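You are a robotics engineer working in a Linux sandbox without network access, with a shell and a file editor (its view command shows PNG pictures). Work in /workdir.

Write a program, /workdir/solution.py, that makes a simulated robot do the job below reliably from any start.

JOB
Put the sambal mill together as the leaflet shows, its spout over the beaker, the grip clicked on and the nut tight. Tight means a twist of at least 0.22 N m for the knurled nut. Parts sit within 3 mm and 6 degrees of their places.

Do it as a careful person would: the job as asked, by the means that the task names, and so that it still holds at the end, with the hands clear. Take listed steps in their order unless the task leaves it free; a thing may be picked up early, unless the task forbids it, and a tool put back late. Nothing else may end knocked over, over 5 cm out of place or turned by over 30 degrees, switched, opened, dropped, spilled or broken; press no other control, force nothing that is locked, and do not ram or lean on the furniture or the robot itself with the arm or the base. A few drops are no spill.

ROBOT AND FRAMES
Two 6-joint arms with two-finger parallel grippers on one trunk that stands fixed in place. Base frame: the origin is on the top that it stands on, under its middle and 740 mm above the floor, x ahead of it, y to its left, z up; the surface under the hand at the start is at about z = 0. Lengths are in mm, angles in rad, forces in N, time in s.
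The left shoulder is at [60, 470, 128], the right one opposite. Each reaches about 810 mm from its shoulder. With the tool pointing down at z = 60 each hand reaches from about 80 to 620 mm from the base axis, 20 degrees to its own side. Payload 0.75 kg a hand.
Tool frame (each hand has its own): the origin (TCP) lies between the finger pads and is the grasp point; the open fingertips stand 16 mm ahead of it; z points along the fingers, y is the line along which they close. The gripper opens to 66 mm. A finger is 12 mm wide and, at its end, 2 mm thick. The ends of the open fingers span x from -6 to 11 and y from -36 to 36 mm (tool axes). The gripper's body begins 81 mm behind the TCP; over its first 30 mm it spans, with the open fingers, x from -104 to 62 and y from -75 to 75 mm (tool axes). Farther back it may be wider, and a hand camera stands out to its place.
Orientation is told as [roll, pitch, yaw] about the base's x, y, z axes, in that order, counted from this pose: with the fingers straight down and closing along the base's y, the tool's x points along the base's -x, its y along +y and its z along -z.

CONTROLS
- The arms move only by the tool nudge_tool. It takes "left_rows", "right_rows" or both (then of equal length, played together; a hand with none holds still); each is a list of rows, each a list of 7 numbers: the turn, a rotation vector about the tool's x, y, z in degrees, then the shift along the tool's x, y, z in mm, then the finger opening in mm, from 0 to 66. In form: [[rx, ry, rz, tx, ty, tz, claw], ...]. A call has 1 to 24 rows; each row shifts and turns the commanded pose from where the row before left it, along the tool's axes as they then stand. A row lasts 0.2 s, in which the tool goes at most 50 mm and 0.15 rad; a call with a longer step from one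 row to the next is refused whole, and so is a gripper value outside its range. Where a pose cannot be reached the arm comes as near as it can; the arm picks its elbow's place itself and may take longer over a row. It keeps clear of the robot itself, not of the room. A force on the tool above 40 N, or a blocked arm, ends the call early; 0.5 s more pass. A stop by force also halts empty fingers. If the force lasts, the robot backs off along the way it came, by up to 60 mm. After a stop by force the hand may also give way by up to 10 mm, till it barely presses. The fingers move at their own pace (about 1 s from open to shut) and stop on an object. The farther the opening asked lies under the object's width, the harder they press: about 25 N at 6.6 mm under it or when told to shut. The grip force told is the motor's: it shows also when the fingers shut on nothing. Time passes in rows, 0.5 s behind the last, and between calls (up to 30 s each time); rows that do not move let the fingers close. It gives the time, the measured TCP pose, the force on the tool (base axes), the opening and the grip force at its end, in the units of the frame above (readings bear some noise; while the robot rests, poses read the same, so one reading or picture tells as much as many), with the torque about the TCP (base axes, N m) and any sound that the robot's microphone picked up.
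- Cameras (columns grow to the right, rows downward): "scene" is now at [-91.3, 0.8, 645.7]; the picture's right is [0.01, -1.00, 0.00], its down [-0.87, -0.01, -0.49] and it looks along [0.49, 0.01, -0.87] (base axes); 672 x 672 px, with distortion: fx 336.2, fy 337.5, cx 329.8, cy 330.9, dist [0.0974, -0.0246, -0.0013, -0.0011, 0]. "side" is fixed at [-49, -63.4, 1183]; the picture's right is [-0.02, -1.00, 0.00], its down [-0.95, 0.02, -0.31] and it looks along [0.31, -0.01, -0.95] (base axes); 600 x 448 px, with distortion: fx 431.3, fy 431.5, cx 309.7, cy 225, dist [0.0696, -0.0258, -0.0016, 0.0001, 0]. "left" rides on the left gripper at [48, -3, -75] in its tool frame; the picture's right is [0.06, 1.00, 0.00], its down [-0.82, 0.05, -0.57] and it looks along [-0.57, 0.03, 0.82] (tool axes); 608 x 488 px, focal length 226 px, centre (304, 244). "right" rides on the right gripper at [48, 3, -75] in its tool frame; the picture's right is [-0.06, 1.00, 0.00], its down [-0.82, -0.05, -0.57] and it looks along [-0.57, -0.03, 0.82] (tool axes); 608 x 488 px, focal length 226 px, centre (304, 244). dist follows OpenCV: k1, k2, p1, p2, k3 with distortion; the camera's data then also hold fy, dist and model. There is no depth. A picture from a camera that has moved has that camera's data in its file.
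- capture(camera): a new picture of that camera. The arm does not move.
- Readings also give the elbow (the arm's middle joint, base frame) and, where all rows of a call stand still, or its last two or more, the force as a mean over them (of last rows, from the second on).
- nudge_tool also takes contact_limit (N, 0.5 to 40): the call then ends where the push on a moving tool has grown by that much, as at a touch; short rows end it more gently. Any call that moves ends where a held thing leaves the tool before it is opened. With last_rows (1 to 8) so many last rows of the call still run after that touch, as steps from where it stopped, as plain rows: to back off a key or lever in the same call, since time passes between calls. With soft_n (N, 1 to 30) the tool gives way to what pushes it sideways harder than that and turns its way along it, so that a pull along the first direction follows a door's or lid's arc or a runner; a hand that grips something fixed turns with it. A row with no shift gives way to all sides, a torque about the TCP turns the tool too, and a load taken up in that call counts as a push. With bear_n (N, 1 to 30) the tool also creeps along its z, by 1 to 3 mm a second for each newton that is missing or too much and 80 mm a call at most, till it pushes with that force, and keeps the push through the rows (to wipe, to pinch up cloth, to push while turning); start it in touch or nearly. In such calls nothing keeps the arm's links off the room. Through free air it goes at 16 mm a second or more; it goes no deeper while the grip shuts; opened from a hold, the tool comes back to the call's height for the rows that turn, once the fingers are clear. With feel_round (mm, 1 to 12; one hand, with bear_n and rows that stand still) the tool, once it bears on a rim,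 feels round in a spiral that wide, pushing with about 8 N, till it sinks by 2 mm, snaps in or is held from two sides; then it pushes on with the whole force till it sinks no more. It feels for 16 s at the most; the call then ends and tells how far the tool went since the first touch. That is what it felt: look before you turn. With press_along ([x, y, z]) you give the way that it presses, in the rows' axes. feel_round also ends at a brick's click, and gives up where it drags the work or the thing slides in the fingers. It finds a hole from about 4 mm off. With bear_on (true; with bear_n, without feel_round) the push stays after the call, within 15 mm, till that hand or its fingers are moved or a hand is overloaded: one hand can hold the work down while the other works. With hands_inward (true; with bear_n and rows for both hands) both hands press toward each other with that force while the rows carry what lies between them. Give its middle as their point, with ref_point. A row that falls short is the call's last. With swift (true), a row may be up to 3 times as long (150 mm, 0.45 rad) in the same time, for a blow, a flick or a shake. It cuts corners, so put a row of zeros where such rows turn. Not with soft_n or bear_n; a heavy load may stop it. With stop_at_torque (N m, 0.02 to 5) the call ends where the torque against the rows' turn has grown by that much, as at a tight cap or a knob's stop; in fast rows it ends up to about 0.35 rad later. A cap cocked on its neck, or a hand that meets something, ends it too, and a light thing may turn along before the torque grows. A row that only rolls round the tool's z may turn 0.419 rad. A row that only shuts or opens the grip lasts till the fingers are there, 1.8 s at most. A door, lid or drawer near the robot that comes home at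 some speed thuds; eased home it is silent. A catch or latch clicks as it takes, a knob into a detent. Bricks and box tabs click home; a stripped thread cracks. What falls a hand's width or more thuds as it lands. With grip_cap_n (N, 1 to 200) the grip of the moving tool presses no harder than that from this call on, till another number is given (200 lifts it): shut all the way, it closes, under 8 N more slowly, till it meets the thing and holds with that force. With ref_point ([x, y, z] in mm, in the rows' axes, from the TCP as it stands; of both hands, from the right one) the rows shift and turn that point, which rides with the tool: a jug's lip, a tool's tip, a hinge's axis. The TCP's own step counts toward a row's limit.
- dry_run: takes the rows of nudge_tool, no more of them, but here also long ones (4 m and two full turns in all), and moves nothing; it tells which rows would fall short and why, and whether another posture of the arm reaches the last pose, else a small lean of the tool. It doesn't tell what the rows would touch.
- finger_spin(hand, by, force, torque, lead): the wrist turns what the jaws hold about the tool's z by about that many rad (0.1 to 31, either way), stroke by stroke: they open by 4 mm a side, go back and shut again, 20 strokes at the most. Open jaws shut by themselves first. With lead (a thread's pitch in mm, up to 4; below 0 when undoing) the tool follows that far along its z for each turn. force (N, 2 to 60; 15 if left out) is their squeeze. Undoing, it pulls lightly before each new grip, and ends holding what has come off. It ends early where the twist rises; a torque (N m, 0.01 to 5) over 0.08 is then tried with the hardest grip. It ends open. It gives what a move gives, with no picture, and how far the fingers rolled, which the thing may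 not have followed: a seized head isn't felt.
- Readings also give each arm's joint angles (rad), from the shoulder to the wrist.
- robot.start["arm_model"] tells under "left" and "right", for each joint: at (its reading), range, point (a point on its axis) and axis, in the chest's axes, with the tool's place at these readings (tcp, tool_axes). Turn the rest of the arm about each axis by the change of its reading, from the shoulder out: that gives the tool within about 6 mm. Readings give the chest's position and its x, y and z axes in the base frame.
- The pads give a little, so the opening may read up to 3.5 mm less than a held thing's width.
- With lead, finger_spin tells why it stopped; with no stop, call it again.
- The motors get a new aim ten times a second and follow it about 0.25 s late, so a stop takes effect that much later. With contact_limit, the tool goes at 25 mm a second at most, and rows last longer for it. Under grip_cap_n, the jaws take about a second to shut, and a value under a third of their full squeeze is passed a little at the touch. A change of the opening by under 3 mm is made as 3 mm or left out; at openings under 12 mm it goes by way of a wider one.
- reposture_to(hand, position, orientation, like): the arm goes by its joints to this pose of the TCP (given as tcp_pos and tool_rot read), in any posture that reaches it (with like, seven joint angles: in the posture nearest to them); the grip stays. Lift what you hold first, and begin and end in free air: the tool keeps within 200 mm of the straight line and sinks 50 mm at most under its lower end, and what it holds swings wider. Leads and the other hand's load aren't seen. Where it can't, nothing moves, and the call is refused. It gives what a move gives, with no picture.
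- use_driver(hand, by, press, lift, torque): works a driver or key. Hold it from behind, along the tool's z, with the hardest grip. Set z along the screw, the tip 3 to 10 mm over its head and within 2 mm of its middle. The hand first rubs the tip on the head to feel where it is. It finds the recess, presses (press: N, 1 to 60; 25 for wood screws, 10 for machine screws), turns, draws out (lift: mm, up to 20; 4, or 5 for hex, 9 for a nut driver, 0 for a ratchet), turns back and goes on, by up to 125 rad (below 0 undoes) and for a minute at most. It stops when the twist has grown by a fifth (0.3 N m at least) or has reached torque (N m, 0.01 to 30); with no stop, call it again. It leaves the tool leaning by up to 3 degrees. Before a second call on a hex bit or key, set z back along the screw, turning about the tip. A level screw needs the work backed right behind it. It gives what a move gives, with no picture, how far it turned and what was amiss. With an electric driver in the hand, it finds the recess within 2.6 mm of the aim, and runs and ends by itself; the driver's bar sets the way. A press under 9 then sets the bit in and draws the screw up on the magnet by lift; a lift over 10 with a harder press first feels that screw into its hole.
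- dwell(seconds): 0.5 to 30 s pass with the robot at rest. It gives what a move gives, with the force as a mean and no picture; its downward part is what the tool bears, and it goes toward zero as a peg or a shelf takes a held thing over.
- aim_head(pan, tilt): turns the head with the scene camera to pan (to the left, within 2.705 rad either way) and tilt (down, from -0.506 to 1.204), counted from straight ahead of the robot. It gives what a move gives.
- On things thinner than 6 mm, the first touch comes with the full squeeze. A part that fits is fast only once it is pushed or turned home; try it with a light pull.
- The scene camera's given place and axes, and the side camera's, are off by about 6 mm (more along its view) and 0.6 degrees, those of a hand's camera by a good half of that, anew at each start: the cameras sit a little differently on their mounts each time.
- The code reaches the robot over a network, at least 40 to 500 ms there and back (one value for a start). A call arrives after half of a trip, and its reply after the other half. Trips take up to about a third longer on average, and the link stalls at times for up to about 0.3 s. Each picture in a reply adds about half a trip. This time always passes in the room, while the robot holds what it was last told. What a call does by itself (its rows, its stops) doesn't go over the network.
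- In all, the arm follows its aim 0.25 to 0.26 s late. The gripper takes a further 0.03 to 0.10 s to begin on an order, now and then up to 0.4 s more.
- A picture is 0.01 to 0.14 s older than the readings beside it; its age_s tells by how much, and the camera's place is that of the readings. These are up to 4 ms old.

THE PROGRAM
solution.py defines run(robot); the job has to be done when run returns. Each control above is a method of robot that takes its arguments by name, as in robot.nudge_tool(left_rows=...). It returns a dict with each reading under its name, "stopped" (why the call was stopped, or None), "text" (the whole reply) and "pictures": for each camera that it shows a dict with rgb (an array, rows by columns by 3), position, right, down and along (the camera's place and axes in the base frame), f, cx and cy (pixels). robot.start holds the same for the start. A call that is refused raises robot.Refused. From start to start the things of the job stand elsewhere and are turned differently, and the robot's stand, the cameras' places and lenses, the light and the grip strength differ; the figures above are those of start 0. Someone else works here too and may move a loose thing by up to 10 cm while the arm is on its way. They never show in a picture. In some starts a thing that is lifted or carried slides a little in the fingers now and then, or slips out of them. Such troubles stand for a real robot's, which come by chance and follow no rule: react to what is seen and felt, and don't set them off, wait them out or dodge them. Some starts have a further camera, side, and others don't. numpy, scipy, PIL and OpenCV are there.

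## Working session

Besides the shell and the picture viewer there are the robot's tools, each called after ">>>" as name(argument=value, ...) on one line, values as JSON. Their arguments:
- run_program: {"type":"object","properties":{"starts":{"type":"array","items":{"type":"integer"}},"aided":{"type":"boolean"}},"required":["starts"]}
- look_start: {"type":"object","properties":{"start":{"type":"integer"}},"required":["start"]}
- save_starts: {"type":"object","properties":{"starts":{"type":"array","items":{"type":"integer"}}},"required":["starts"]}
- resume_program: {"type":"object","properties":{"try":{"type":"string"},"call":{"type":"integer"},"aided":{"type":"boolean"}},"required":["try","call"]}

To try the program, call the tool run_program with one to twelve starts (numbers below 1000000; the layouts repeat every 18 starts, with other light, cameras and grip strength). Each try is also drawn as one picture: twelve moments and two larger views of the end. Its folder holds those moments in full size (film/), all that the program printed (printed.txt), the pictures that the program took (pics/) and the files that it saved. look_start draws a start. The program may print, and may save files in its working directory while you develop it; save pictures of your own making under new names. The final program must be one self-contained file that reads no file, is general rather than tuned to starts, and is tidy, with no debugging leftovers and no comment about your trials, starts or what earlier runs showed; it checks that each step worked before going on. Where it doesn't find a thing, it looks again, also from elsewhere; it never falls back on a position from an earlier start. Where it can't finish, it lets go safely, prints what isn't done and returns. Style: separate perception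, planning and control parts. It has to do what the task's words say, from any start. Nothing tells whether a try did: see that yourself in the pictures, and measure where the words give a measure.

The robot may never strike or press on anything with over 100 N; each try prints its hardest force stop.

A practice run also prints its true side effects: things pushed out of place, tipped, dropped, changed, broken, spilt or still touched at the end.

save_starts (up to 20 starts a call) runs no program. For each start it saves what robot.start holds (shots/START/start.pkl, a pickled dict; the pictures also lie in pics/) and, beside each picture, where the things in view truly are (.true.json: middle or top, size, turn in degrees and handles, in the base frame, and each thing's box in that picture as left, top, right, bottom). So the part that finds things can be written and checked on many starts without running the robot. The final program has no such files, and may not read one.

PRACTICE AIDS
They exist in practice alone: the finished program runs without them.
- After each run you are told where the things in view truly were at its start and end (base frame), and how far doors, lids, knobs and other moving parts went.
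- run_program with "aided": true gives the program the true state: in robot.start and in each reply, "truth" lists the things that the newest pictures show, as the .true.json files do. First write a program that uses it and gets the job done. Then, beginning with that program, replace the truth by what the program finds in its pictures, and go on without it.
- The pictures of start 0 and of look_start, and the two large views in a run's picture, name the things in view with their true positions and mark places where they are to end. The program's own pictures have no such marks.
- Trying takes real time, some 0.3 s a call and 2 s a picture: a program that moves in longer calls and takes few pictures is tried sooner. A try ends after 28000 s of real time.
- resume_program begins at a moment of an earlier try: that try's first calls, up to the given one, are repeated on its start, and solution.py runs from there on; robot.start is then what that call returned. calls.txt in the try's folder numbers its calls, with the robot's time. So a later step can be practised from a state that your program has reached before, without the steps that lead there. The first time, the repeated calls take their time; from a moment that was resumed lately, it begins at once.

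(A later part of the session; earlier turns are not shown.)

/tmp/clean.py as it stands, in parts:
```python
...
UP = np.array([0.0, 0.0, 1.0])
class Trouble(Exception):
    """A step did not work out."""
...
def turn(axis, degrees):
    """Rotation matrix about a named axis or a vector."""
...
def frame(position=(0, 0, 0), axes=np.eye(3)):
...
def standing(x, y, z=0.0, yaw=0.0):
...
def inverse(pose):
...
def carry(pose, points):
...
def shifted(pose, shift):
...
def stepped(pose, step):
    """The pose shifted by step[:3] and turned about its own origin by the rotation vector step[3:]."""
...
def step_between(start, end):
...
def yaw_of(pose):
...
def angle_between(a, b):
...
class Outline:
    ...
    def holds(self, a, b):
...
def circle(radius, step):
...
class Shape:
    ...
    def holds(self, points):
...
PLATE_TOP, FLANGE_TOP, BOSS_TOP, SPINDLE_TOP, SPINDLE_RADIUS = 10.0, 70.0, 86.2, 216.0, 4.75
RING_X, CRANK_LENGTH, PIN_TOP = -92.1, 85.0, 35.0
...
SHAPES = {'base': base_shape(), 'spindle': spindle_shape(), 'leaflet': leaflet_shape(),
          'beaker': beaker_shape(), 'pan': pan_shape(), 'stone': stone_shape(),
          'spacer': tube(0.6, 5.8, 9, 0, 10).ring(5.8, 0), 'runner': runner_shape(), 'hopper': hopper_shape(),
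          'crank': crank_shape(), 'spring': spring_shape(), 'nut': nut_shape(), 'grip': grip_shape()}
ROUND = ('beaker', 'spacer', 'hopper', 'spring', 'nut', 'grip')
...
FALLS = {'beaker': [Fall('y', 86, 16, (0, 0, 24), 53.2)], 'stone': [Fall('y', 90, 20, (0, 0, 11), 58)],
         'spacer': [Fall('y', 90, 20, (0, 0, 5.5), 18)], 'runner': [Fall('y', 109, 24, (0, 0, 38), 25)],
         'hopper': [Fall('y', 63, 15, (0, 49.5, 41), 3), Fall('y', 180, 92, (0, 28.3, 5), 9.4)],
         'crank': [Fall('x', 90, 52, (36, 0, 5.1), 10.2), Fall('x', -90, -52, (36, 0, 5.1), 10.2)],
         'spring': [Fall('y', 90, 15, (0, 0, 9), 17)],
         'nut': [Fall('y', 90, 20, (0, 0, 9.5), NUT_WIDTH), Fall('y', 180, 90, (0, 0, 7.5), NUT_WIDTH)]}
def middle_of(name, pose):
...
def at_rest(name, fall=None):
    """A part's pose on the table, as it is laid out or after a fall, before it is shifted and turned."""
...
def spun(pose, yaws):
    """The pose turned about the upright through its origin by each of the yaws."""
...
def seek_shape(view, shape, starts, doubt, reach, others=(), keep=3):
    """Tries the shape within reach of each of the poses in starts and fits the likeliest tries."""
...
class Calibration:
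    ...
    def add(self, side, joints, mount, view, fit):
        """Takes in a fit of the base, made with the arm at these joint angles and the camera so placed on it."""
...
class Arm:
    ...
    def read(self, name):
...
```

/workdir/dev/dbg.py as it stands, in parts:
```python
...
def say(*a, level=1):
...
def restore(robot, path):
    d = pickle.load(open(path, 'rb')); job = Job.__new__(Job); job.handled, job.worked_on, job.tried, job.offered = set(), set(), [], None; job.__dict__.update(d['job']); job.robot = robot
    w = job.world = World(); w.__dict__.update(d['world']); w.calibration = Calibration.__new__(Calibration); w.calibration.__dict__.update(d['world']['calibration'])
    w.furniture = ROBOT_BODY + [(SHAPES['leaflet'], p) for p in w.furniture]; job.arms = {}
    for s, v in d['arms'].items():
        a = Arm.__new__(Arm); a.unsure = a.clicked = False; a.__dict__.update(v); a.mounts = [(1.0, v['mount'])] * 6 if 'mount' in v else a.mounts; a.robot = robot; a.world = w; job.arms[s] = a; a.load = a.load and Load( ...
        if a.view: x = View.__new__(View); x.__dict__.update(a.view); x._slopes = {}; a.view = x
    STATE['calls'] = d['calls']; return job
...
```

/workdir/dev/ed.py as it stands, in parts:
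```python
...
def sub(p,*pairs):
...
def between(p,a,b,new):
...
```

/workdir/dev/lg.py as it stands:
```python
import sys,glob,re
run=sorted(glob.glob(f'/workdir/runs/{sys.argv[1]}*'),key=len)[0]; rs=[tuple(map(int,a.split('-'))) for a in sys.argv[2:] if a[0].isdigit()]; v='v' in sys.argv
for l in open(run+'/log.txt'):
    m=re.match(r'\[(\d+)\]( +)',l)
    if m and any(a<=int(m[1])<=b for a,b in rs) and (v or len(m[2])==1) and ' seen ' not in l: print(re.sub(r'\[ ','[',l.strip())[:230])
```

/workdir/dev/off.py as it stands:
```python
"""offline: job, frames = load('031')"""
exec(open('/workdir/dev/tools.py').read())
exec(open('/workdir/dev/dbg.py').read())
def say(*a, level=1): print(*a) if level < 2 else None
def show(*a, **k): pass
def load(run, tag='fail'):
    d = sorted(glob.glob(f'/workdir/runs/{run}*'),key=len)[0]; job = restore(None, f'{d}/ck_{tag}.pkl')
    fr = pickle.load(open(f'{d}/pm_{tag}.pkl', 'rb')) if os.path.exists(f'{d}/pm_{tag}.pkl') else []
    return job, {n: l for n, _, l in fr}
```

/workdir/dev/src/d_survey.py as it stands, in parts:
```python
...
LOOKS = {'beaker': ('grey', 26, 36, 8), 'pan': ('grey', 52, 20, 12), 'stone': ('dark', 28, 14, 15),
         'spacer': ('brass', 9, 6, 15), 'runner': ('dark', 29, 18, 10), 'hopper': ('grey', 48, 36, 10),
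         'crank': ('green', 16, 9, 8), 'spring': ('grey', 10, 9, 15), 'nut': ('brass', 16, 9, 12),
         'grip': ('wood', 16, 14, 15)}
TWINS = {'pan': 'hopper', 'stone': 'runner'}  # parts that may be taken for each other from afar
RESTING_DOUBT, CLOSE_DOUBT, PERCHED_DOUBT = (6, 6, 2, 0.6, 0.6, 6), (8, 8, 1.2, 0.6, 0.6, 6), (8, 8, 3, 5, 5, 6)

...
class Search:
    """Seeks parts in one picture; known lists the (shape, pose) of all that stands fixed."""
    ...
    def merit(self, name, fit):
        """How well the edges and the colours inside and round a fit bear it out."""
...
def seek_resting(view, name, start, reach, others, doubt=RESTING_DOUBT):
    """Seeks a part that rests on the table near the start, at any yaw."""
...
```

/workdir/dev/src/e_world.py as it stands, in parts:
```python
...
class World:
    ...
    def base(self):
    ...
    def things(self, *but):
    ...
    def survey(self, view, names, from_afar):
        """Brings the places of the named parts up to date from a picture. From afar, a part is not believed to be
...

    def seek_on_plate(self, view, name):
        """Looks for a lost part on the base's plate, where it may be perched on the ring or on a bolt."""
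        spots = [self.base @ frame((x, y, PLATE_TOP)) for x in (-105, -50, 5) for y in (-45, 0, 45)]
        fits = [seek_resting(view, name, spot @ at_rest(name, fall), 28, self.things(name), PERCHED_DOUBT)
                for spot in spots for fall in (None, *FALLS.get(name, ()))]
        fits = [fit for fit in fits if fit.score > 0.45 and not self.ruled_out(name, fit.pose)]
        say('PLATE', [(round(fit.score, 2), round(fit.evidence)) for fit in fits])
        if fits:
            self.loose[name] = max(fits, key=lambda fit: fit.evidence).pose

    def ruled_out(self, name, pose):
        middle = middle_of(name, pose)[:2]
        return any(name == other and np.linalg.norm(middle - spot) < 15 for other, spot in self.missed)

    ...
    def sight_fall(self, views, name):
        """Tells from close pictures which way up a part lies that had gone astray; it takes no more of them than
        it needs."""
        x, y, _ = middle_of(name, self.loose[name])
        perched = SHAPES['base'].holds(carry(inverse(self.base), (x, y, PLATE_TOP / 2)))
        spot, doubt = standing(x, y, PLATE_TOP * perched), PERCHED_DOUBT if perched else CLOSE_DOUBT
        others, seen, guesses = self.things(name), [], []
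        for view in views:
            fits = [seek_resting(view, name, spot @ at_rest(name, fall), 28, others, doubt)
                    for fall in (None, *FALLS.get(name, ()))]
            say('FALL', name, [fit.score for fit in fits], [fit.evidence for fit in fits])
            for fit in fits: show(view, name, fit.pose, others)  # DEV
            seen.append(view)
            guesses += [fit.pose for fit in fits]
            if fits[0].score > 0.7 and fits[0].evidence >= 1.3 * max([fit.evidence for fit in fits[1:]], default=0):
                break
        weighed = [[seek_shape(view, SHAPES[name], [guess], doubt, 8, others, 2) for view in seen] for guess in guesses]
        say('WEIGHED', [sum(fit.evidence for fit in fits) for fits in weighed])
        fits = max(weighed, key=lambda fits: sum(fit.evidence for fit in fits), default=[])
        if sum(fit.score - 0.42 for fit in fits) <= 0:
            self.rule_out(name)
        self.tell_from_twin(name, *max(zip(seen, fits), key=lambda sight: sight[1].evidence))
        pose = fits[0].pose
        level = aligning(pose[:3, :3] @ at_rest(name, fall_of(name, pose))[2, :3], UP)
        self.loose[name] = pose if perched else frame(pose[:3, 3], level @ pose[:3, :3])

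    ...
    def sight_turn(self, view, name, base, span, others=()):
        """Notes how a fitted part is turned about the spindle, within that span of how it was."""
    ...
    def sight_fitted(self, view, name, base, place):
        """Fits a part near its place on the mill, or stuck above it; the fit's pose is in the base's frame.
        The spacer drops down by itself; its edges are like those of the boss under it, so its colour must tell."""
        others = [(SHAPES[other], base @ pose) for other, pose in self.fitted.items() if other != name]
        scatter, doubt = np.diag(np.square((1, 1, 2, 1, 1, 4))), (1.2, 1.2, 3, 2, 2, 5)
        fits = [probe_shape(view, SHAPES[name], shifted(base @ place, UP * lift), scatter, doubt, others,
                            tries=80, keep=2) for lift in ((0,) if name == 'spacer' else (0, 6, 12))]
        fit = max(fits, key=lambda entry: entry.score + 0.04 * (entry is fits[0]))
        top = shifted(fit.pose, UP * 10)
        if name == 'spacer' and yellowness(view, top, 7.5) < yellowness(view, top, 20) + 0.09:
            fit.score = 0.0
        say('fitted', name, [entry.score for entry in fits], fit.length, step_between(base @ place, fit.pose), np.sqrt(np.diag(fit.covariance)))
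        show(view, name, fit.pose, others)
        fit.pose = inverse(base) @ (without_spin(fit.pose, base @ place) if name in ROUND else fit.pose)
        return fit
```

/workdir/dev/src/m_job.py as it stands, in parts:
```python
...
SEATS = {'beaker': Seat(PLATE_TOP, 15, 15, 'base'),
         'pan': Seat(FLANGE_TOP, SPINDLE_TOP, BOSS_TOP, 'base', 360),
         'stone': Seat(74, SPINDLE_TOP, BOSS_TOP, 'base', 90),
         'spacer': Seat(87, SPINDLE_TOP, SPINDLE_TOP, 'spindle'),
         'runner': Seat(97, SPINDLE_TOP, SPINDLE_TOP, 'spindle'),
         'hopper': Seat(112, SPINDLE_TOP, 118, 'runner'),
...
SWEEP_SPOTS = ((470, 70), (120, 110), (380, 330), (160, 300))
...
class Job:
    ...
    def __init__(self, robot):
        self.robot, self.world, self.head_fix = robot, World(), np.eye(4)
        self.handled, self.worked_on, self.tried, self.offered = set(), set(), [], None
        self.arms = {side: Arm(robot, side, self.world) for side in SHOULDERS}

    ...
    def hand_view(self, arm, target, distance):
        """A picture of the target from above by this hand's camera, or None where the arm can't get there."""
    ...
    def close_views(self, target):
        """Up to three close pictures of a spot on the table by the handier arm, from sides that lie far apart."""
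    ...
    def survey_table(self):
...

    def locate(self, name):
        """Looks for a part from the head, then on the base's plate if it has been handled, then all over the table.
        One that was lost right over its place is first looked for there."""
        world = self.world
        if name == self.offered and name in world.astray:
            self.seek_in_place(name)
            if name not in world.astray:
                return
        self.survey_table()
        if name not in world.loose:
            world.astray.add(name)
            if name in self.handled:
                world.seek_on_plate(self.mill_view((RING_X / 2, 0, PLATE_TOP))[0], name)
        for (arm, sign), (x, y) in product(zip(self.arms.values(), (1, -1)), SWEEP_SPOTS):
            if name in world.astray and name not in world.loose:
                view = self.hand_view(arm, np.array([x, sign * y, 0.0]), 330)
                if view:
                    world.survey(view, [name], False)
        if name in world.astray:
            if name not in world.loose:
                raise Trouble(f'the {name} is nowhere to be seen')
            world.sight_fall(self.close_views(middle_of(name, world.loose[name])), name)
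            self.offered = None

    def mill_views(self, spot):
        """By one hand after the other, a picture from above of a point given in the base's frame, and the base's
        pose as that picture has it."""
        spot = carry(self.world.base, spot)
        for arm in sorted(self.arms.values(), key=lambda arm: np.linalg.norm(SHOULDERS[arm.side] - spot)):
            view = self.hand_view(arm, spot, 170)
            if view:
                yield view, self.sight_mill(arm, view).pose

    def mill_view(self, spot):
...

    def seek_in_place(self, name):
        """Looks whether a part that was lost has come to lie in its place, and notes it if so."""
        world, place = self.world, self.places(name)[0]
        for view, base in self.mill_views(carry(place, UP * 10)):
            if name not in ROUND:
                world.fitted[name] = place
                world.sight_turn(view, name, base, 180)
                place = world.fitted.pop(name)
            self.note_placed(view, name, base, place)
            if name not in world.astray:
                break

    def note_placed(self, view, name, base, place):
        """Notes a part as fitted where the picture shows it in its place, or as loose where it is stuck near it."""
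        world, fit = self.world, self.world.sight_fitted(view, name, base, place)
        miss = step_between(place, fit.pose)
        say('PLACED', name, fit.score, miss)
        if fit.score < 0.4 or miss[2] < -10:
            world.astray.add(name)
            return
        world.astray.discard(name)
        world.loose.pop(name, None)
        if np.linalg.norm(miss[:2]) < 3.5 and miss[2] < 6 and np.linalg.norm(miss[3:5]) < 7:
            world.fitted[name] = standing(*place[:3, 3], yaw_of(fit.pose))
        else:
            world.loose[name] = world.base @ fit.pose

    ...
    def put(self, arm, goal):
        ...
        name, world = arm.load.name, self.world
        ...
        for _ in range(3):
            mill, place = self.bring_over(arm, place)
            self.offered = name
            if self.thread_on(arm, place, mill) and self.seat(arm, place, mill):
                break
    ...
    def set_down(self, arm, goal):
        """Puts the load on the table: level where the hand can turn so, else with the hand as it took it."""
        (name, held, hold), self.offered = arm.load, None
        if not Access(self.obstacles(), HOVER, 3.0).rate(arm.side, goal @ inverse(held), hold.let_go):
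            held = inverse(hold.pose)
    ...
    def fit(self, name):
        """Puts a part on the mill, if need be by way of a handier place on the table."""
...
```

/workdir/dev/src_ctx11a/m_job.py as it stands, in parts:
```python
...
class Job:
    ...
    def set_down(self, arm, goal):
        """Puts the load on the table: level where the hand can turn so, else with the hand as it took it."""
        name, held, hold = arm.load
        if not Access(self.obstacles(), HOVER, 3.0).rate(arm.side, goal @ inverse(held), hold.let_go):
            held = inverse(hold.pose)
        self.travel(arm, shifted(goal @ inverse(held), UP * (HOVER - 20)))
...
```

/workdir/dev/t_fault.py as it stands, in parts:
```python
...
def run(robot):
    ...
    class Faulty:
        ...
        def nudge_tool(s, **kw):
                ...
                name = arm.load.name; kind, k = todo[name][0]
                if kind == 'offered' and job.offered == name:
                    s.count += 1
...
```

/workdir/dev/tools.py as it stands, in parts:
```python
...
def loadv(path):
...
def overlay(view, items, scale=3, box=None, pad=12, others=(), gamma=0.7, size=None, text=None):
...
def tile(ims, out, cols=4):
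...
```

```bash
cd /workdir/dev; cat > tr.py <<'E'
import pickle,sys,glob
run=sorted(glob.glob(f'/workdir/runs/{sys.argv[1]}*'),key=len)[0]; L=pickle.load(open(run+'/log.pkl','rb')); a,b=map(int,sys.argv[3].split('-')); last=None
for i in range(a,min(b,len(L))):
    t=[(x['centre'],x.get('tilt'),x['yaw']) for x in (L[i][2].get('truth') or []) if sys.argv[2] in x['name']]
    k=t and (tuple(round(c/3) for c in t[0][0]),round(t[0][1]/4))
    if t and k!=last: print(i,*t[0],end=' | '); last=k
print()
E
for x in "0 345-420" "5 350-385" "8 303-360"; do set -- $x; echo == $1; python tr.py 050_start$1 hopper $2; python lg.py 050_start$1 $2 | grep -v "mill \|CHECKP\|Traceback\|> " | cut -c1-170; done
```

```text
== 0
345 [340.0, 30.0, 263.0] 1 123.0 | 347 [340.0, 31.0, 247.0] 1 123.0 | 348 [339.0, 30.0, 233.0] 1 123.0 | 349 [339.0, 28.0, 219.0] 2 123.0 | 350 [340.0, 28.0, 207.0] 2 122.0 | 351 [343.0, 16.0, 137.0] 18 123.0 | 
[345] held hopper 0.84 1045.54 [0.14 -0.28 -0.22 -0.36 -0.22 0. ]
[345] over [0.65 0.37 2.49 0.18 0.3 0.06]
[350] INJECT hopper offered 4
[352] TROUBLE injected hopper
[361] fitted hopper [0.22 0.34 0.34] 1246.85 [1.75 -0.47 9.43 -0.02 0.53 -0.01] [0.23 0.45 0.47 0.41 0.49 5. ]
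[361] PLACED hopper 0.34 [1.81 -0.46 9.42 -0.02 0.53 0. ]
[365] fitted hopper [0.32 0.28 0.28] 1102.06 [-1.47 -1.76 2.49 1.99 -1.76 0.14] [0.51 0.41 0.59 0.72 0.72 4.39]
[365] PLACED hopper 0.32 [-1.48 -1.77 2.48 1.99 -1.76 -0. ]
[370] PLATE [(0.58, 94), (0.57, 93)]
[374] FALL hopper [0.41 0.35 0.49] [72.94 38.03 95.59]
[376] FALL hopper [0.26 0.4 0.38] [-16.66 91.27 27.64]
[378] FALL hopper [0.27 0.36 0.34] [-30.22 34.3 24.45]
[378] WEIGHED [-46.26 -66.39 138.53 -72.23 -54.89 175.05 -90.15 122.64 134.78]
[378] plan hopper left 2.69 False [-81.5 28.91 88.97 34.26 61.71 -58.84] [-48.01 19.35 114.4 -53.32 71.42 -48.19] (9.4, 20.4, 1.0) Fall(axis='y', tilt=180, end=92, centre
[381] part hopper 0.36 840.74 [2.24 -3.99 10.38 0. 0. 0. ] [0.25 0.11 0.45]
[384] part hopper 0.21 1140.58 [1.74 -2.04 1.15 0. 0. 0. ] [0.17 0.09 0.21]
[384] TROUBLE the hopper is not where it was
[391] PLATE [(0.57, 95), (0.57, 95)]
[395] FALL hopper [0.4 0.32 0.46] [61.19 14.8 78.63]
[397] FALL hopper [0.24 0.4 0.4 ] [-27.15 84.83 30.93]
[399] FALL hopper [0.24 0.3 0.32] [-33.2 -1.05 8.52]
[399] WEIGHED [-39.47 -92.4 132.13 -74.51 -54.37 133.88 6.83 47.18 122.65]
[399] TROUBLE the hopper is not where it seemed to be
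[405] PLATE []
[411] FALL hopper [0.23 0.32 0.2 ] [-76.26 24.2 -107.37]
[413] FALL hopper [0.13 0.29 0.18] [-214.73 -13.2 -123.23]
[416] FALL hopper [0.2 0.31 0.18] [-134.44 10.21 -143.62]
[416] WEIGHED [-188.05 -234.14 -345.29 -720.01 -242.08 -400.15 -216.93 -169.26 -316.71]
[416] TROUBLE the hopper is not where it seemed to be
== 5
350 [289.0, 30.0, 220.0] 1 140.0 | 351 [289.0, 30.0, 208.0] 1 140.0 | 352 [289.0, 30.0, 197.0] 1 140.0 | 353 [289.0, 30.0, 190.0] 1 140.0 | 354 [277.0, 31.0, 137.0] 20 135.0 | 
[353] INJECT hopper offered 6
[355] TROUBLE injected hopper
[363] fitted hopper [0.27 0.33 0.32] 1258.88 [-3.27 1.7 6.76 0.22 0.76 0.01] [0.27 0.41 0.5 0.36 0.46 5. ]
[363] PLACED hopper 0.33 [-3.24 1.73 6.76 0.23 0.76 -0. ]
[366] fitted hopper [0.24 0.28 0.27] 1246.49 [-3.78 1.5 3.29 1.07 1.11 0.09] [0.36 0.54 0.64 0.45 0.68 4.98]
[366] PLACED hopper 0.24 [-3.76 1.53 3.31 1.08 1.1 -0. ]
[371] FALL hopper [0.34 0.33 0.37] [57.82 49.14 94.64]
[374] FALL hopper [0.28 0.48 0.37] [-31.01 134.46 86.75]
[377] FALL hopper [0.15 0.29 0.3 ] [-196.35 -8.46 -1.78]
[377] WEIGHED [-295.49 -246.72 233.61 -159.64 92.06 225.66 -336.19 -243.54 115.48]
[377] TROUBLE the hopper is not where it seemed to be
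[381] fitted hopper [0.55 0.57 0.57] 1220.71 [-2.55 -0.78 5.65 -1.51 0.54 0.04] [0.29 0.32 0.38 0.55 0.5 4.99]
[381] PLACED hopper 0.55 [-2.57 -0.79 5.65 -1.51 0.55 0. ]
[383] turn runner 0.63 339.98 22.40
== 8
303 [391.0, -17.0, 263.0] 1 -119.0 | 305 [390.0, -20.0, 260.0] 1 -119.0 | 306 [390.0, -19.0, 246.0] 1 -118.0 | 307 [391.0, -20.0, 231.0] 2 -118.0 | 308 [397.0, -33.0, 137.0] 18 -118.0 | 
[304] held hopper 0.91 1146.29 [0.12 -0.18 -0.43 -0.18 -0.11 0. ]
[304] over [-0.37 -3.34 3.01 0.32 0.14 -0.17]
[307] INJECT hopper offered 2
[309] TROUBLE injected hopper
[315] fitted hopper [0.4 0.41 0.37] 1123.57 [-1.03 -2.09 2.42 3.51 -1.39 -1.09] [0.51 0.43 0.58 0.7 0.76 4.7 ]
[315] PLACED hopper 0.40 [-1.04 -2.09 2.42 3.5 -1.42 -0. ]
[319] fitted hopper [0.45 0.46 0.55] 1186.80 [3.81 -1.25 15.53 -3.74 -2.17 -0.31] [0.28 0.38 0.44 0.6 0.59 4.91]
[319] PLACED hopper 0.55 [3.9 -1.17 15.52 -3.74 -2.18 0. ]
[319] plan hopper left 1.76 True [-62.21 19.3 84.11 38.54 49.54 113.18] [-62.49 21.87 81.08 36.12 53.49 116.65] (3, 20, 0.6) None
[322] part hopper 0.48 979.93 [-9.78 3.25 -1.22 0. 0. 0. ] [0.33 0.36 0.44]
[322] plan hopper right 1.32 True [50.53 14.03 88.85 27.43 49.96 126.99] [47.72 14.52 92.24 35.94 47.44 119.03] (3, 20, 0.6) None
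[326] part hopper 0.57 1018.22 [6.53 -22.05 -1.97 0. 0. 0. ] [0.27 0.32 0.37]
[326] plan hopper right 1.10 True [60.23 12.54 92.6 -39.49 52.74 -117.94] [59.83 14.89 91.7 -36.89 49.04 -116.5 ] (3, 20, 0.6) None
[329] part hopper 0.56 1101.93 [0.28 6.2 -3.87 0. 0. 0. ] [0.34 0.34 0.44]
[332] part hopper 0.82 1071.19 [1.73 0.19 -0.65 0. 0. 0. ] [0.2 0.23 0.29]
[341] at [-0.2 0.39 0.82] [-0.82 0.69 -0.2 ]
[342] width 0.00 16.10
[342] TROUBLE the fingers missed the hopper
[348] fitted hopper [0.39 0.39 0.39] 1152.22 [-1.17 -1.54 2.24 3.68 -1.22 0.57] [0.5 0.42 0.56 0.68 0.74 4.83]
[348] PLACED hopper 0.39 [-1.18 -1.54 2.24 3.68 -1.2 0. ]
[352] fitted hopper [0.46 0.47 0.48] 1130.36 [1.71 1.35 5.47 -1.58 0.87 0.08] [0.4 0.48 0.5 0.68 0.7 4.98]
[352] PLACED hopper 0.46 [1.74 1.38 5.45 -1.58 0.87 0. ]
[355] turn runner 0.70 380.60 8.16
[357] plan crank right 1.31 True [56.69 9.27 127.61 5.83 70.58 11.78] [48.4 22.58 71.8 15.32 61.7 145.88] (34, 52, 0.0) None
[359] part crank 0.92 734.56 [-1.18 -0.9 0.81 -0. 0. -0.11] [0.12 0.12 0.39]
```

```bash
cd /workdir/dev; for x in "5 beaker 80-100" "7 crank 366-400" "6 beaker 75-125" "3 beaker 44-85"; do set -- $x; echo == $1; python tr.py 050_start$1 $2 $3; python lg.py 050_start$1 $3 | grep -v "mill \|CHECKP\|Traceback\|> " | cut -c1-170; done; grep -n "def symmetry" -A12 src/*.py | cut -d- -f3- ; grep -n "def fall_of" -B32 -A8 src/b_shapes.py | cut -d- -f2-
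```

```text
== 5
80 [200.0, 32.0, 63.0] 1 -178.0 | 81 [200.0, 30.0, 55.0] 1 -178.0 | 82 [200.0, 27.0, 50.0] 1 -178.0 | 83 [199.0, 28.0, 36.0] 8 -173.0 | 84 [198.0, 25.0, 37.0] 5 -174.0 | 85 [198.0, 27.0, 36.0] 8 -174.0 | 
[82] INJECT beaker offered 2
[84] TROUBLE injected beaker
[91] fitted beaker [0.84 0.85 0.85] 409.23 [-0.16 -0.66 2.88 -0.66 1.89 -0.09] [0.43 0.38 1.24 0.52 0.61 4.97]
[91] PLACED beaker 0.84 [-0.16 -0.67 2.88 -0.65 1.89 -0. ]
[93] plan pan left 1.57 True [-31.87 40.02 70.09 -21.03 72.15 -77.43] [-51.42 24.86 82.83 -14.57 57.2 -135.52] (3, 22, 0.0) None
[95] part pan 0.86 1603.20 [-1.22 2.61 -1.1 -0. 0. 1.45] [0.09 0.05 0.15]
[95] twin pan 894.81 457.20
[100] part pan 0.83 1551.79 [0.06 -0.52 -0. -0. 0. -0.2 ] [0.07 0.05 0.13]
== 7
366 [252.0, -7.0, 223.0] 1 164.0 | 367 [252.0, -8.0, 220.0] 2 164.0 | 369 [253.0, -8.0, 215.0] 1 164.0 | 370 [254.0, -9.0, 187.0] 18 163.0 | 371 [255.0, -6.0, 186.0] 17 160.0 | 399 [255.0, -5.0, 185.0] 19 158.0 | 
[367] aimed [0.64 0.1 -0.61 0.12 0.02 -0.32]
[369] INJECT crank offered 10
[371] TROUBLE injected crank
[378] turn runner 0.22 319.78 -8.55
[380] turn crank 0.34 691.24 54.86
[380] fitted crank [0.14 0.2 0.2 ] 812.30 [0.41 -0.28 16.11 -0.49 1.44 1.15] [0.29 0.27 1.01 1.14 1.16 0.67]
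[380] PLACED crank 0.20 [0.35 -0.26 16.11 -0.51 1.44 1.15]
[384] turn crank 0.26 752.88 52.66
[384] fitted crank [0.13 0.15 0.22] 965.23 [2.11 -0.37 17.89 -2.55 -2.17 1.37] [0.21 0.25 0.35 0.62 0.9 0.28]
[384] PLACED crank 0.22 [2.14 -0.36 17.89 -2.52 -2.2 1.38]
[388] PLATE [(0.46, 70), (0.51, 98), (0.51, 27), (0.66, 8), (0.66, 54), (0.77, 34), (0.77, 38), (0.54, 35), (0.71, 6), (0.51, 13), (0.93, 13), (0.46, 80), (0.46, 63), (0.
[390] FALL crank [0.37 0.64 0.53] [46.93 190.09 137.39]
[393] FALL crank [0.37 0.45 0.36] [61.63 127.66 28.85]
[395] FALL crank [0.32 0.65 0.49] [8.88 147.93 91.5 ]
[395] WEIGHED [94.44 448.21 186.39 31.67 239.91 121.48 65. 407.19 127.5 ]
[395] plan crank left 4.76 False [-74.8 21.46 101.05 -15.75 31.09 -152.77] [-98.96 23.15 119.14 55.19 69.55 89.6 ] (10.2, 21.2, 1.2) Fall(axis='x', tilt=90, end=52, centr
[398] part crank 0.66 542.33 [0.9 8.8 3.88 0. -0. -0.33] [0.11 0.29 0.71]
== 6
75 [247.0, 30.0, 62.0] 1 19.0 | 78 [232.0, 34.0, 38.0] 0 14.0 | 79 [198.0, 33.0, 30.0] 23 53.0 | 115 [194.0, 32.0, 29.0] 20 50.0 | 118 [191.0, 33.0, 29.0] 18 52.0 | 
[76] held beaker 0.91 945.45 [-0.04 0.05 0.01 0.04 0.01 0. ]
[76] over [1.89 0.2 0.89 -0.3 0.59 -0.05]
[77] INJECT beaker offered 0
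[79] TROUBLE injected beaker
[86] fitted beaker [0.34 0.32 0.31] 326.34 [-0.07 -0.21 2.13 -0.17 -6.02 0. ] [0.54 0.47 2.24 0.92 0.83 4.88]
[86] PLACED beaker 0.34 [-0.07 -0.22 2.13 -0.16 -6.02 0. ]
[90] fitted beaker [0.15 0.15 0.19] 466.48 [0.23 1.25 1.91 1. -1.8 -0.15] [0.37 0.62 1.93 0.98 0.87 4.97]
[90] PLACED beaker 0.15 [0.23 1.25 1.91 1. -1.79 -0. ]
[94] PLATE [(0.64, 123), (0.52, 73), (0.45, 20), (0.56, 85), (0.67, 46), (0.65, 76), (0.55, 64), (0.62, 108)]
[96] FALL beaker [0.26 0.67] [-26.2 172.39]
[98] FALL beaker [0.57 0.61] [118.36 157.17]
[100] FALL beaker [0.23 0.34] [-43.46 19.76]
[100] WEIGHED [84.57 245.63 108.57 63.69 8.57 -27.72]
[100] plan beaker left 2.05 False [-56.66 9.24 124.68 -50.61 24.28 -103.15] [-63.7 20.94 106.3 -42.27 58.32 111. ] (53.2, 66, 0.0) Fall(axis='y', tilt=86, end=16, centre=
[102] part beaker 0.49 313.89 [24.3 27.8 0.25 0. -0. 93.3 ] [0.31 0.38 1.12]
[102] plan beaker left 0.93 False [-82.3 20.6 106.53 42.36 57.77 70.05] [-58.04 11.31 121.86 -43.18 56.91 119.52] (53.2, 66, 0.0) Fall(axis='y', tilt=86, end=16, centre=(
[105] part beaker 0.69 446.75 [-27.25 -28.48 0.03 -0. 0. -93.31] [0.27 0.13 1.13]
[105] plan beaker left 2.08 False [-57.16 9.05 124.89 -50.49 23.99 -103.67] [-63.7 20.94 106.3 -42.27 58.32 111. ] (53.2, 66, 0.0) Fall(axis='y', tilt=86, end=16, centre=
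[108] part beaker 0.48 318.41 [26.91 28.29 0.05 0. -0. 93.03] [0.31 0.38 1.15]
[112] part beaker 0.35 500.24 [-3. 4.22 0.24 -0. 0. -2.74] [0.25 0.3 1.03]
[116] TROUBLE something is in the way of the fingers at the beaker
[125] FALL beaker [0.28 0.69] [-10.17 182.7 ]
== 3
44 [296.0, 363.0, 86.0] 2 47.0 | 45 [297.0, 362.0, 93.0] 2 47.0 | 47 [318.0, 228.0, 23.0] 180 -102.0 | 
[46] held beaker 0.82 904.80 [-0.39 -0.76 0.44 0.14 -0.32 -0.01]
[46] INJECT beaker near 65
[47] TEXT None | heard: thud
[48] TROUBLE injected beaker
[56] FALL beaker [0.17 0.29] [-78.36 -3.72]
[58] FALL beaker [0.31 0.35] [7.35 26.4 ]
[60] FALL beaker [0.26 0.35] [-24.12 13.44]
[60] WEIGHED [-51.35 -89.42 6.86 -96.53 -17.08 -81.99]
[60] TROUBLE the beaker is not where it seemed to be
[66] PLATE [(0.58, 81), (0.48, 59), (0.5, 64), (0.56, 33), (0.79, 68), (0.62, 73), (0.66, 103)]
[69] FALL beaker [0.21 0.66] [-43.8 158.81]
[71] FALL beaker [0.18 0.67] [-84. 176.96]
[73] FALL beaker [0.28 0.48] [-9.51 62.21]
[73] WEIGHED [-167.84 158.82 -331.88 144.28 -105.17 -8.63]
[73] plan beaker left 3.22 False [-33.07 22.84 100.08 -35.81 45.26 -100.53] [-99.46 5.47 135.06 65.07 43.7 -120.5 ] (53.2, 66, 0.3) Fall(axis='y', tilt=86, end=16, centre
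[76] part beaker 0.57 324.90 [-21.02 24.11 1.28 0. 0. -90.62] [0.25 0.33 1.04]
[76] TROUBLE neither arm can get at the beaker
[82] FALL beaker [0.26 0.66] [-22.9 154.57]
[84] FALL beaker [0.34 0.42] [14.38 38.4 ]
src/b_shapes.py:171:def symmetry(name, pose):
    """The turn about the upright after which a part so placed looks the same; 0 where any turn will do."""
    return {'pan': 360, 'crank': 360, 'stone': 90, 'runner': 60}.get(name, 0) if abs(pose[2, 2]) > 0.9 else 360
    axis: str
    tilt: float
    end: float
    centre: tuple
    width: float


FALLS = {'beaker': [Fall('y', 86, 16, (0, 0, 24), 53.2)], 'stone': [Fall('y', 90, 20, (0, 0, 11), 58)],
         'spacer': [Fall('y', 90, 20, (0, 0, 5.5), 18)], 'runner': [Fall('y', 109, 24, (0, 0, 38), 25)],
         'hopper': [Fall('y', 63, 15, (0, 49.5, 41), 3), Fall('y', 180, 92, (0, 28.3, 5), 9.4)],
         'crank': [Fall('x', 90, 52, (36, 0, 5.1), 10.2), Fall('x', -90, -52, (36, 0, 5.1), 10.2)],
         'spring': [Fall('y', 90, 15, (0, 0, 9), 17)],
         'nut': [Fall('y', 90, 20, (0, 0, 9.5), NUT_WIDTH), Fall('y', 180, 90, (0, 0, 7.5), NUT_WIDTH)]}


def middle_of(name, pose):
    return carry(pose, (0, 0, SHAPES[name].high[2] / 2))


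def tipped(name, axis, tilt):
    """The pose of a part that is tipped about this axis and touches the table, with its middle over the origin."""
    pose = frame(axes=turn(axis, tilt))
    return shifted(pose, -np.r_[middle_of(name, pose)[:2], carry(pose, SHAPES[name].cloud)[:, 2].min()])


def at_rest(name, fall=None):
    """A part's pose on the table, as it is laid out or after a fall, before it is shifted and turned."""
    if fall:
        return tipped(name, fall.axis, fall.tilt)
    return frame((0, 0, 14.0), turn('y', -84)) @ frame((0, 0, -24)) if name == 'grip' else np.eye(4)


166:def fall_of(name, pose):
    """The fall after which a part lies like this, or None."""
    return max([None, *FALLS.get(name, ())], key=lambda fall: at_rest(name, fall)[2, :3] @ pose[2, :3])


def symmetry(name, pose):
    """The turn about the upright after which a part so placed looks the same; 0 where any turn will do."""
    return {'pan': 360, 'crank': 360, 'stone': 90, 'runner': 60}.get(name, 0) if abs(pose[2, 2]) > 0.9 else 360
```

```bash
cd /workdir/dev; cat > q14.py <<'E'
from tools import *
import re
def cocked(view,name,place,others):
    starts=[stepped(turned,np.r_[0,0,lift,turn('z',way)@(tilt,0,0)]) for turned in spun(place,(-8,0,8) if name=='crank' else (0,)) for lift in (3,12) for tilt in (9,18) for way in range(0,360,30)]
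    return seek_shape(view,SHAPES[name],starts,(6,6,5,5,5,6),12,others,keep=10)
ims=[]
for run,c,name,yaw in [('050_start0',361,'hopper',0),('050_start0',365,'hopper',0),('050_start5',363,'hopper',0),('050_start5',366,'hopper',0),('050_start8',315,'hopper',0),('050_start8',319,'hopper',0),('050_start7',380,'crank',164),('050_start7',384,'crank',164),('050_start5',91,'beaker',0),('050_start6',86,'beaker',0)]:
    f=sorted(glob.glob(f'/workdir/runs/{run}/fits/{c:04d}_*_{name}.pkl'))[-1]; d=pickle.load(open(f,'rb')); v=loadv(d['pic']); v.pose=d['cam']; v.blocked=np.unpackbits(d['blocked']).reshape(v.blocked.shape)>0
    others=[(SHAPES[n],p) for n,p in d['others']]; base=dict(d['others'])['base']; place=base@standing(RING_X*(name=='beaker'),0,SEATS[name].height,yaw)
    t=time.time(); fit=cocked(v,name,place,others); T=[x for x in d['truth'] if name in x['name']][0]
    print(run,c,name,round(fit.score,2),round(fit.length),step_between(place,fit.pose),middle_of(name,fit.pose),T['centre'],T['tilt'],round(time.time()-t,1))
    ims.append(overlay(v,[(SHAPES[name],fit.pose)],others=others,size=250,text=f'{run[-6:]} {c}'))
tile(ims,'/workdir/v/a.png',5)
E
python q14.py
```

```text
050_start0 361 hopper 0.67 1077 [ 0.91 -7.42  3.31 18.11  2.22  0.14] [338.93  13.97 138.1 ] [343.0, 16.0, 137.0] 18 0.9
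050_start0 365 hopper 0.83 964 [ 1.29 -7.27  2.56 18.02  2.55 -1.65] [339.03  14.4  136.85] [343.0, 16.0, 137.0] 18 0.9
050_start5 363 hopper 0.87 1183 [ -6.42   0.74   4.22  -1.   -20.01   0.1 ] [283.32  33.07 138.27] [277.0, 31.0, 137.0] 20 1.1
050_start5 366 hopper 0.86 1201 [ -6.48   1.15   3.36  -0.36 -19.96  -0.09] [285.31  33.99 137.69] [277.0, 31.0, 137.0] 20 1.0
050_start8 315 hopper 0.89 992 [ 3.35 -6.48  3.11 16.13  8.45 -0.24] [397.81 -33.81 138.02] [397.0, -33.0, 137.0] 18 0.9
050_start8 319 hopper 0.86 962 [ 3.16 -6.83  3.24 15.99  8.4  -0.04] [398.65 -31.99 136.89] [397.0, -33.0, 137.0] 18 0.9
050_start7 380 crank 0.52 739 [  3.58  -1.05  15.05  -2.74 -15.38  -6.12] [290.59 -22.72 196.  ] [255.0, -5.0, 186.0] 17 1.7
050_start7 384 crank 0.75 744 [  3.1   -2.51  16.01  -5.24 -14.85  -6.73] [292.6  -24.16 196.82] [255.0, -5.0, 186.0] 17 1.6
050_start5 91 beaker 0.85 418 [-3.64  0.15  9.06 -0.36  7.04  0.78] [204.52  32.28  42.67] [198.0, 27.0, 36.0] 8 0.4
050_start6 86 beaker 0.38 293 [-10.84  12.92  -4.29  16.16   5.47   0.16] [237.64  36.32  28.08] [198.0, 33.0, 30.0] 23 0.4
```

View /workdir/v/a.png

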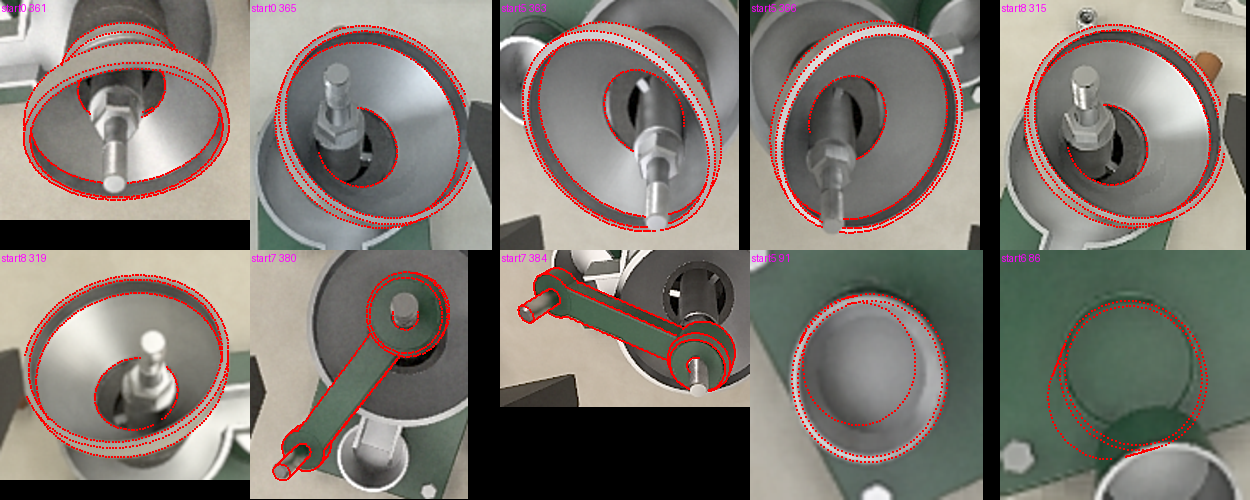

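```bash
cd /workdir/dev; python - <<'E'
from ed import *
s=open('src/d_survey.py').read().rstrip('\n')
s+='''


def seek_askew(view, name, start, reach, others):
    """Seeks a part that has come to rest on some edge, lifted and tilted from the start."""
    turned = spun(start, (-8, 0, 8) if name == 'crank' else (0,))
    starts = [stepped(pose, np.r_[0, 0, lift, turn('z', way) @ (tilt, 0, 0)])
              for pose, lift, tilt, way in product(turned, (3, 12), (9, 18), range(0, 360, 30))]
    return seek_shape(view, SHAPES[name], starts, PERCHED_DOUBT, reach, others, 10)
'''
open('src/d_survey.py','w').write(s)
sub('src/d_survey.py','(8, 8, 3, 5, 5, 6)','(8, 8, 4, 5, 5, 6)')
between('src/e_world.py','    def seek_on_plate(','    def ruled_out(','''    def seek_on_plate(self, view, name):
        """Looks for a lost part on the base's plate, where it may be perched on the ring, a bolt or the rim."""
        spots = [self.base @ frame((x, y, PLATE_TOP)) for x in (-105, -50, 5) for y in (-45, 0, 45)]
        fits = [seek_resting(view, name, spot @ at_rest(name, fall), 28, self.things(name), PERCHED_DOUBT)
                for spot in spots for fall in (None, *FALLS.get(name, ()))]
        fits.append(seek_askew(view, name, self.base @ frame((RING_X, 0, 0)), 60, self.things(name)))
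        search = Search(view, self.things(name, 'base'))
        merits = [search.merit(name, fit) * (not self.ruled_out(name, fit.pose)) for fit in fits]
        say('PLATE', np.sort(merits)[::-1][:5])
        if max(merits) > 0.25:
            self.loose[name] = fits[int(np.argmax(merits))].pose

''')
sub('src/e_world.py','''        perched = SHAPES['base'].holds(carry(inverse(self.base), (x, y, PLATE_TOP / 2)))
        spot, doubt = standing(x, y, PLATE_TOP * perched), PERCHED_DOUBT if perched else CLOSE_DOUBT
''','''        under = np.vstack([(0, 0), circle(LOOKS[name][1], 5.0)]) + (x, y)
        on_plate = SHAPES['base'].holds(carry(inverse(self.base), np.c_[under, np.full(len(under), PLATE_TOP / 2)]))
        spot, doubt = standing(x, y, PLATE_TOP * on_plate[0]), PERCHED_DOUBT if on_plate.any() else CLOSE_DOUBT
''','''                    for fall in (None, *FALLS.get(name, ()))]
            say('FALL\'''','''                    for fall in (None, *FALLS.get(name, ()))]
            if on_plate.any():
                fits.append(seek_askew(view, name, standing(x, y, 0, yaw_of(fits[0].pose)), 28, others))
            say('FALL\'''','pose if perched else','pose if on_plate.any() else',
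'''        top = shifted(fit.pose, UP * 10)
''','''        if fit.score < 0.6 and name in ('pan', 'stone', 'hopper', 'crank'):
            askew = seek_askew(view, name, base @ place, 12, others)
            say('askew', askew.score, askew.length, step_between(base @ place, askew.pose))
            fit = askew if askew.score > max(fit.score + 0.12, 0.5) else fit
        top = shifted(fit.pose, UP * 10)
''','''"""Fits a part near its place on the mill, or stuck above it;''','''"""Fits a part in its place on the mill, or stuck near it;''')
between('src/m_job.py','    def locate(self, name):','    def mill_views(','''    def locate(self, name):
        """Looks for a part from the head, then all over the table, then on the base's plate. One that was lost right
        over its place is first looked for there."""
        world = self.world
        if name in self.offered and name in world.astray:
            self.seek_in_place(name)
            if name not in world.astray:
                return
        self.survey_table()
        if name not in world.loose:
            world.astray.add(name)
        if name not in world.astray:
            return
        if name not in world.loose and name in self.handled:
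            world.seek_on_plate(self.mill_view((RING_X / 2, 0, PLATE_TOP))[0], name)
        for (arm, sign), (x, y) in product(zip(self.arms.values(), (1, -1)), SWEEP_SPOTS):
            view = None if name in world.loose else self.hand_view(arm, np.array([x, sign * y, 0.0]), 330)
            if view:
                world.survey(view, [name], False)
        if name not in world.loose:
            raise Trouble(f'the {name} is nowhere to be seen')
        world.sight_fall(self.close_views(middle_of(name, world.loose[name])), name)
        self.offered.clear()

'''.replace("from the head, then all over the table, then on the base's plate.","from the head, then on the base's plate, then all over the table."))
between('src/m_job.py','    def seek_in_place(','    def note_placed(','''    def seek_in_place(self, name):
        """Looks whether a part that was lost has come to lie in its place. Pictures can't tell whether the beaker is
        in its ring or on it, so it is to be taken again."""
        world, place = self.world, self.offered[name]
        for view, base in self.mill_views(carry(place, UP * 10)):
            if name not in ROUND:
                world.fitted[name] = place
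                world.sight_turn(view, name, base, 45)
                place = world.fitted.pop(name)
            self.note_placed(view, name, base, place)
            if name not in world.astray:
                break
        if name == 'beaker' and name in world.fitted:
            world.loose[name] = world.base @ world.fitted.pop(name)

''')
sub('src/m_job.py','set(), set(), [], None','set(), set(), [], {}','        self.offered = None\n','        self.offered.clear()\n','self.offered = name\n','self.offered[name] = place\n',
'''        (name, held, hold), self.offered = arm.load, None
''','''        name, held, hold = arm.load
        self.offered.clear()
''')
sub('dbg.py','set(), set(), [], None;','set(), set(), [], {};')
sub('t_fault.py','job.offered == name','name in job.offered')
E
python final.py /tmp/clean.py; grep -n "ROUND =" src/*.py; grep -n "def holds" -A8 src/a_head.py | head -40; grep -h "PLATE\|INJECT beaker\|FALL beaker" ../runs/050_start{1,2,5,7,8}/log.txt | cut -c1-150 | head -40
```

```text
unused: []
undefined: []
2462 lines
src/b_shapes.py:127:ROUND = ('beaker', 'spacer', 'hopper', 'spring', 'nut', 'grip')
127:    def holds(self, a, b):
128-        column = np.clip((a - self.low[0]) / self.CELL + 0.5, 0, self.grid.shape[1] - 1).astype(np.intp)
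129-        row = np.clip((b - self.low[1]) / self.CELL + 0.5, 0, self.grid.shape[0] - 1).astype(np.intp)
130-        return self.grid[row, column]
131-
132-
133-def circle(radius, step):
134-    angles = np.linspace(0, 2 * np.pi, int(np.ceil(2 * np.pi * radius / step)), endpoint=False)
135-    return radius * np.c_[np.cos(angles), np.sin(angles)]
--
236:    def holds(self, points):
237-        inside = np.zeros(points.shape[:-1], bool)
238-        for solid, test in self.solids:
239-            inside = inside | test(points) if solid else inside & ~test(points)
240-        return inside
241-
242-    def hides(self, points, eye):
243-        """Which points (in the shape's frame) it hides from the eye."""
244-        hidden = np.zeros(len(points), bool)
[47] INJECT beaker near 67
[59] FALL beaker [0.67 0.56] [245.93 128.57]
[61] FALL beaker [0.59 0.64] [172.86 183.46]
[63] FALL beaker [0.54 0.54] [136.5 92.93]
[88] INJECT beaker offered 1
[44] INJECT beaker near 25
[55] FALL beaker [0.65 0.42] [226.65 56.36]
[57] FALL beaker [0.71 0.63] [242.19 181.71]
[79] INJECT beaker offered 1
[44] INJECT beaker near 35
[58] FALL beaker [0.84 0.57] [351.82 129.05]
[82] INJECT beaker offered 2
[46] INJECT beaker near 42
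[58] PLATE [(0.61, 100), (0.81, 159), (0.54, 82), (0.52, 80), (0.49, 28), (0.71, 152), (0.72, 152), (0.45, 34), (0.82, 149)]
[61] FALL beaker [0.75 0.6 ] [305.94 134.53]
[84] INJECT beaker offered 1
[388] PLATE [(0.46, 70), (0.51, 98), (0.51, 27), (0.66, 8), (0.66, 54), (0.77, 34), (0.77, 38), (0.54, 35), (0.71, 6), (0.51, 13), (0.93, 13), (0.46, 
[44] INJECT beaker near 35
[56] FALL beaker [0.87 0.52] [358.37 100.62]
[80] INJECT beaker offered 1
```

```bash
cd /workdir/dev; cat > q15.py <<'E'
exec(open('off.py').read())
import re
def view_at(run,c):
    f=sorted(glob.glob(f'/workdir/runs/{run}/fits/{c:04d}_*.pkl'))[0]; d=pickle.load(open(f,'rb')); v=loadv(d['pic']); v.pose=d['cam']; v.blocked=np.unpackbits(d['blocked']).reshape(v.blocked.shape)>0; return v,d['truth']
def ck(run,c):
    ks=[int(re.findall(r'ck_t(\d+)',f)[0]) for f in glob.glob(f'/workdir/runs/{run}/ck_t[0-9]*.pkl')]; return load(run,f't{max(k for k in ks if k<c)}')[0]
for run,c,name,falls in [('050_start7',388,'crank',()),('050_start3',66,'beaker',()),('050_start0',370,'hopper',()),('050_start6',94,'beaker',(96,98,100)),('050_start7',58,'beaker',(61,))]:
    w=ck(run,c).world; w.missed=[]; w.loose.pop(name,None); v,T=view_at(run,c); print(run,c,name,[(x['centre'],x['tilt']) for x in T if name in x['name']])
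    w.seek_on_plate(v,name)
    if name in w.loose:
        print('  found',middle_of(name,w.loose[name]),angle_between(w.loose[name][:3,2],UP))
        if falls: w.sight_fall([view_at(run,k)[0] for k in falls],name); print('  fall',middle_of(name,w.loose[name]),angle_between(w.loose[name][:3,2],UP))
for run,cs in [('050_start1',(59,61,63)),('050_start2',(55,57)),('050_start5',(58,)),('050_start8',(56,))]:
    w=ck(run,cs[0]).world; T=[x for x in view_at(run,cs[0])[1] if 'beaker' in x['name']][0]; w.loose['beaker']=standing(*T['centre'][:2]); print(run,T['centre'],T['tilt'])
    w.sight_fall([view_at(run,k)[0] for k in cs],'beaker'); print('  fall',middle_of('beaker',w.loose['beaker']),angle_between(w.loose['beaker'][:3,2],UP))
E
python q15.py 2>&1 | cut -c1-200
```

```text
050_start7 388 crank [([255.0, -5.0, 186.0], 17), ([245.0, -114.0, 14.0], 84)]
PLATE [0.28 0.22 0.19 0.14 0.14]
  found [189.18 -73.41  28.66] 86.69564221404104
050_start3 66 beaker [([318.0, 228.0, 23.0], 180)]
PLATE [0.17 0.12 0.08 0.04 0.03]
050_start0 370 hopper [([343.0, 16.0, 137.0], 18)]
PLATE [0.2  0.14 0.07 0.07 0.07]
050_start6 94 beaker [([198.0, 33.0, 30.0], 23)]
PLATE [0.63 0.23 0.17 0.15 0.07]
  found [195.89  30.39  27.68] 23.09580286576312
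FALL beaker [0.6740451604715795, 0.6897839335666498, 0.857118403959682] [164.2920474858492, 86.10786873820223, 236.70888960376843]
FALL beaker [0.8411075765988678, 0.507435819700591, 0.8421216104038963] [179.61681612341158, 48.87322061887206, 183.66712139146233]
FALL beaker [0.6062927532253413, 0.43939606972638434, 0.8266867698271988] [276.2421281062495, 63.42694781830347, 504.95991980716747]
WEIGHED [315.84019261829985, 145.15382215866654, 923.6082322487641, 922.5268357678079, 90.01557492654933, 926.5441566642744, 615.9543166887959, 113.75383331904376, 922.4265402643451]
  fall [195.94  31.77  29.09] 22.603610234899108
050_start7 58 beaker [([180.0, 23.0, 38.0], 0)]
PLATE [0.75 0.74 0.47 0.21 0.1 ]
  found [179.61  27.63  27.98] 2.6102148579461075
FALL beaker [0.7486806111341897, 0.6055128641765631, 0.7505154014012569] [302.8835923160357, 136.21012942917525, 310.8999221418883]
WEIGHED [312.1432987553354, 137.4370732968532, 303.23686666815416]
  fall [180.6   19.54  38.77] 3.6427596708244985
050_start1 [214.0, 75.0, 27.0] 13
FALL beaker [0.769755188343714, 0.5587291003752775, 0.826144218806367] [312.8521145043046, 127.00921832934563, 366.34571584724495]
FALL beaker [0.7852315911187516, 0.6382041420901555, 0.8483543099894075] [275.95311606690524, 189.75457921877648, 303.6201363125986]
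FALL beaker [0.5747284712986006, 0.5389571522988142, 0.7434434015969118] [158.49441780619796, 97.753784558327, 283.50676032934507]
WEIGHED [880.4886189806854, 239.55616058207377, 947.1664448634037, 896.7447143875346, 131.1605240707985, 912.5055930761338, 800.2688310406436, 181.3218583467072, 909.4100948340918]
  fall [216.26  76.17  29.05] 18.429358756590418
050_start2 [133.0, 139.0, 23.0] 0
FALL beaker [0.6514233167912891, 0.4188838683269854] [224.32093962556894, 57.51720482542096]
FALL beaker [0.7143434558251258, 0.6203521531437395] [242.68683787665222, 174.13313780335605]
WEIGHED [467.1364457957651, 90.35070180727406, 466.1263433869917, 128.93614769726173]
  fall [139.79 138.09  21.77] 0.00011459665254114654
050_start5 [74.0, 44.0, 23.0] 0
FALL beaker [0.8368822062486413, 0.5667025822890711] [351.8159374135934, 129.5835281268146]
WEIGHED [351.6353999567181, 130.9615227995627]
  fall [80.7 45.4 23.1] 0.00011459347208369784
050_start8 [95.0, -96.0, 23.0] 0
FALL beaker [0.8654680795859729, 0.5255710153048172] [358.3825252075266, 103.67170551313001]
WEIGHED [358.0979641789281, 100.24484215945299]
  fall [ 93.67 -94.43  24.15] 0.00011459347208369784
```

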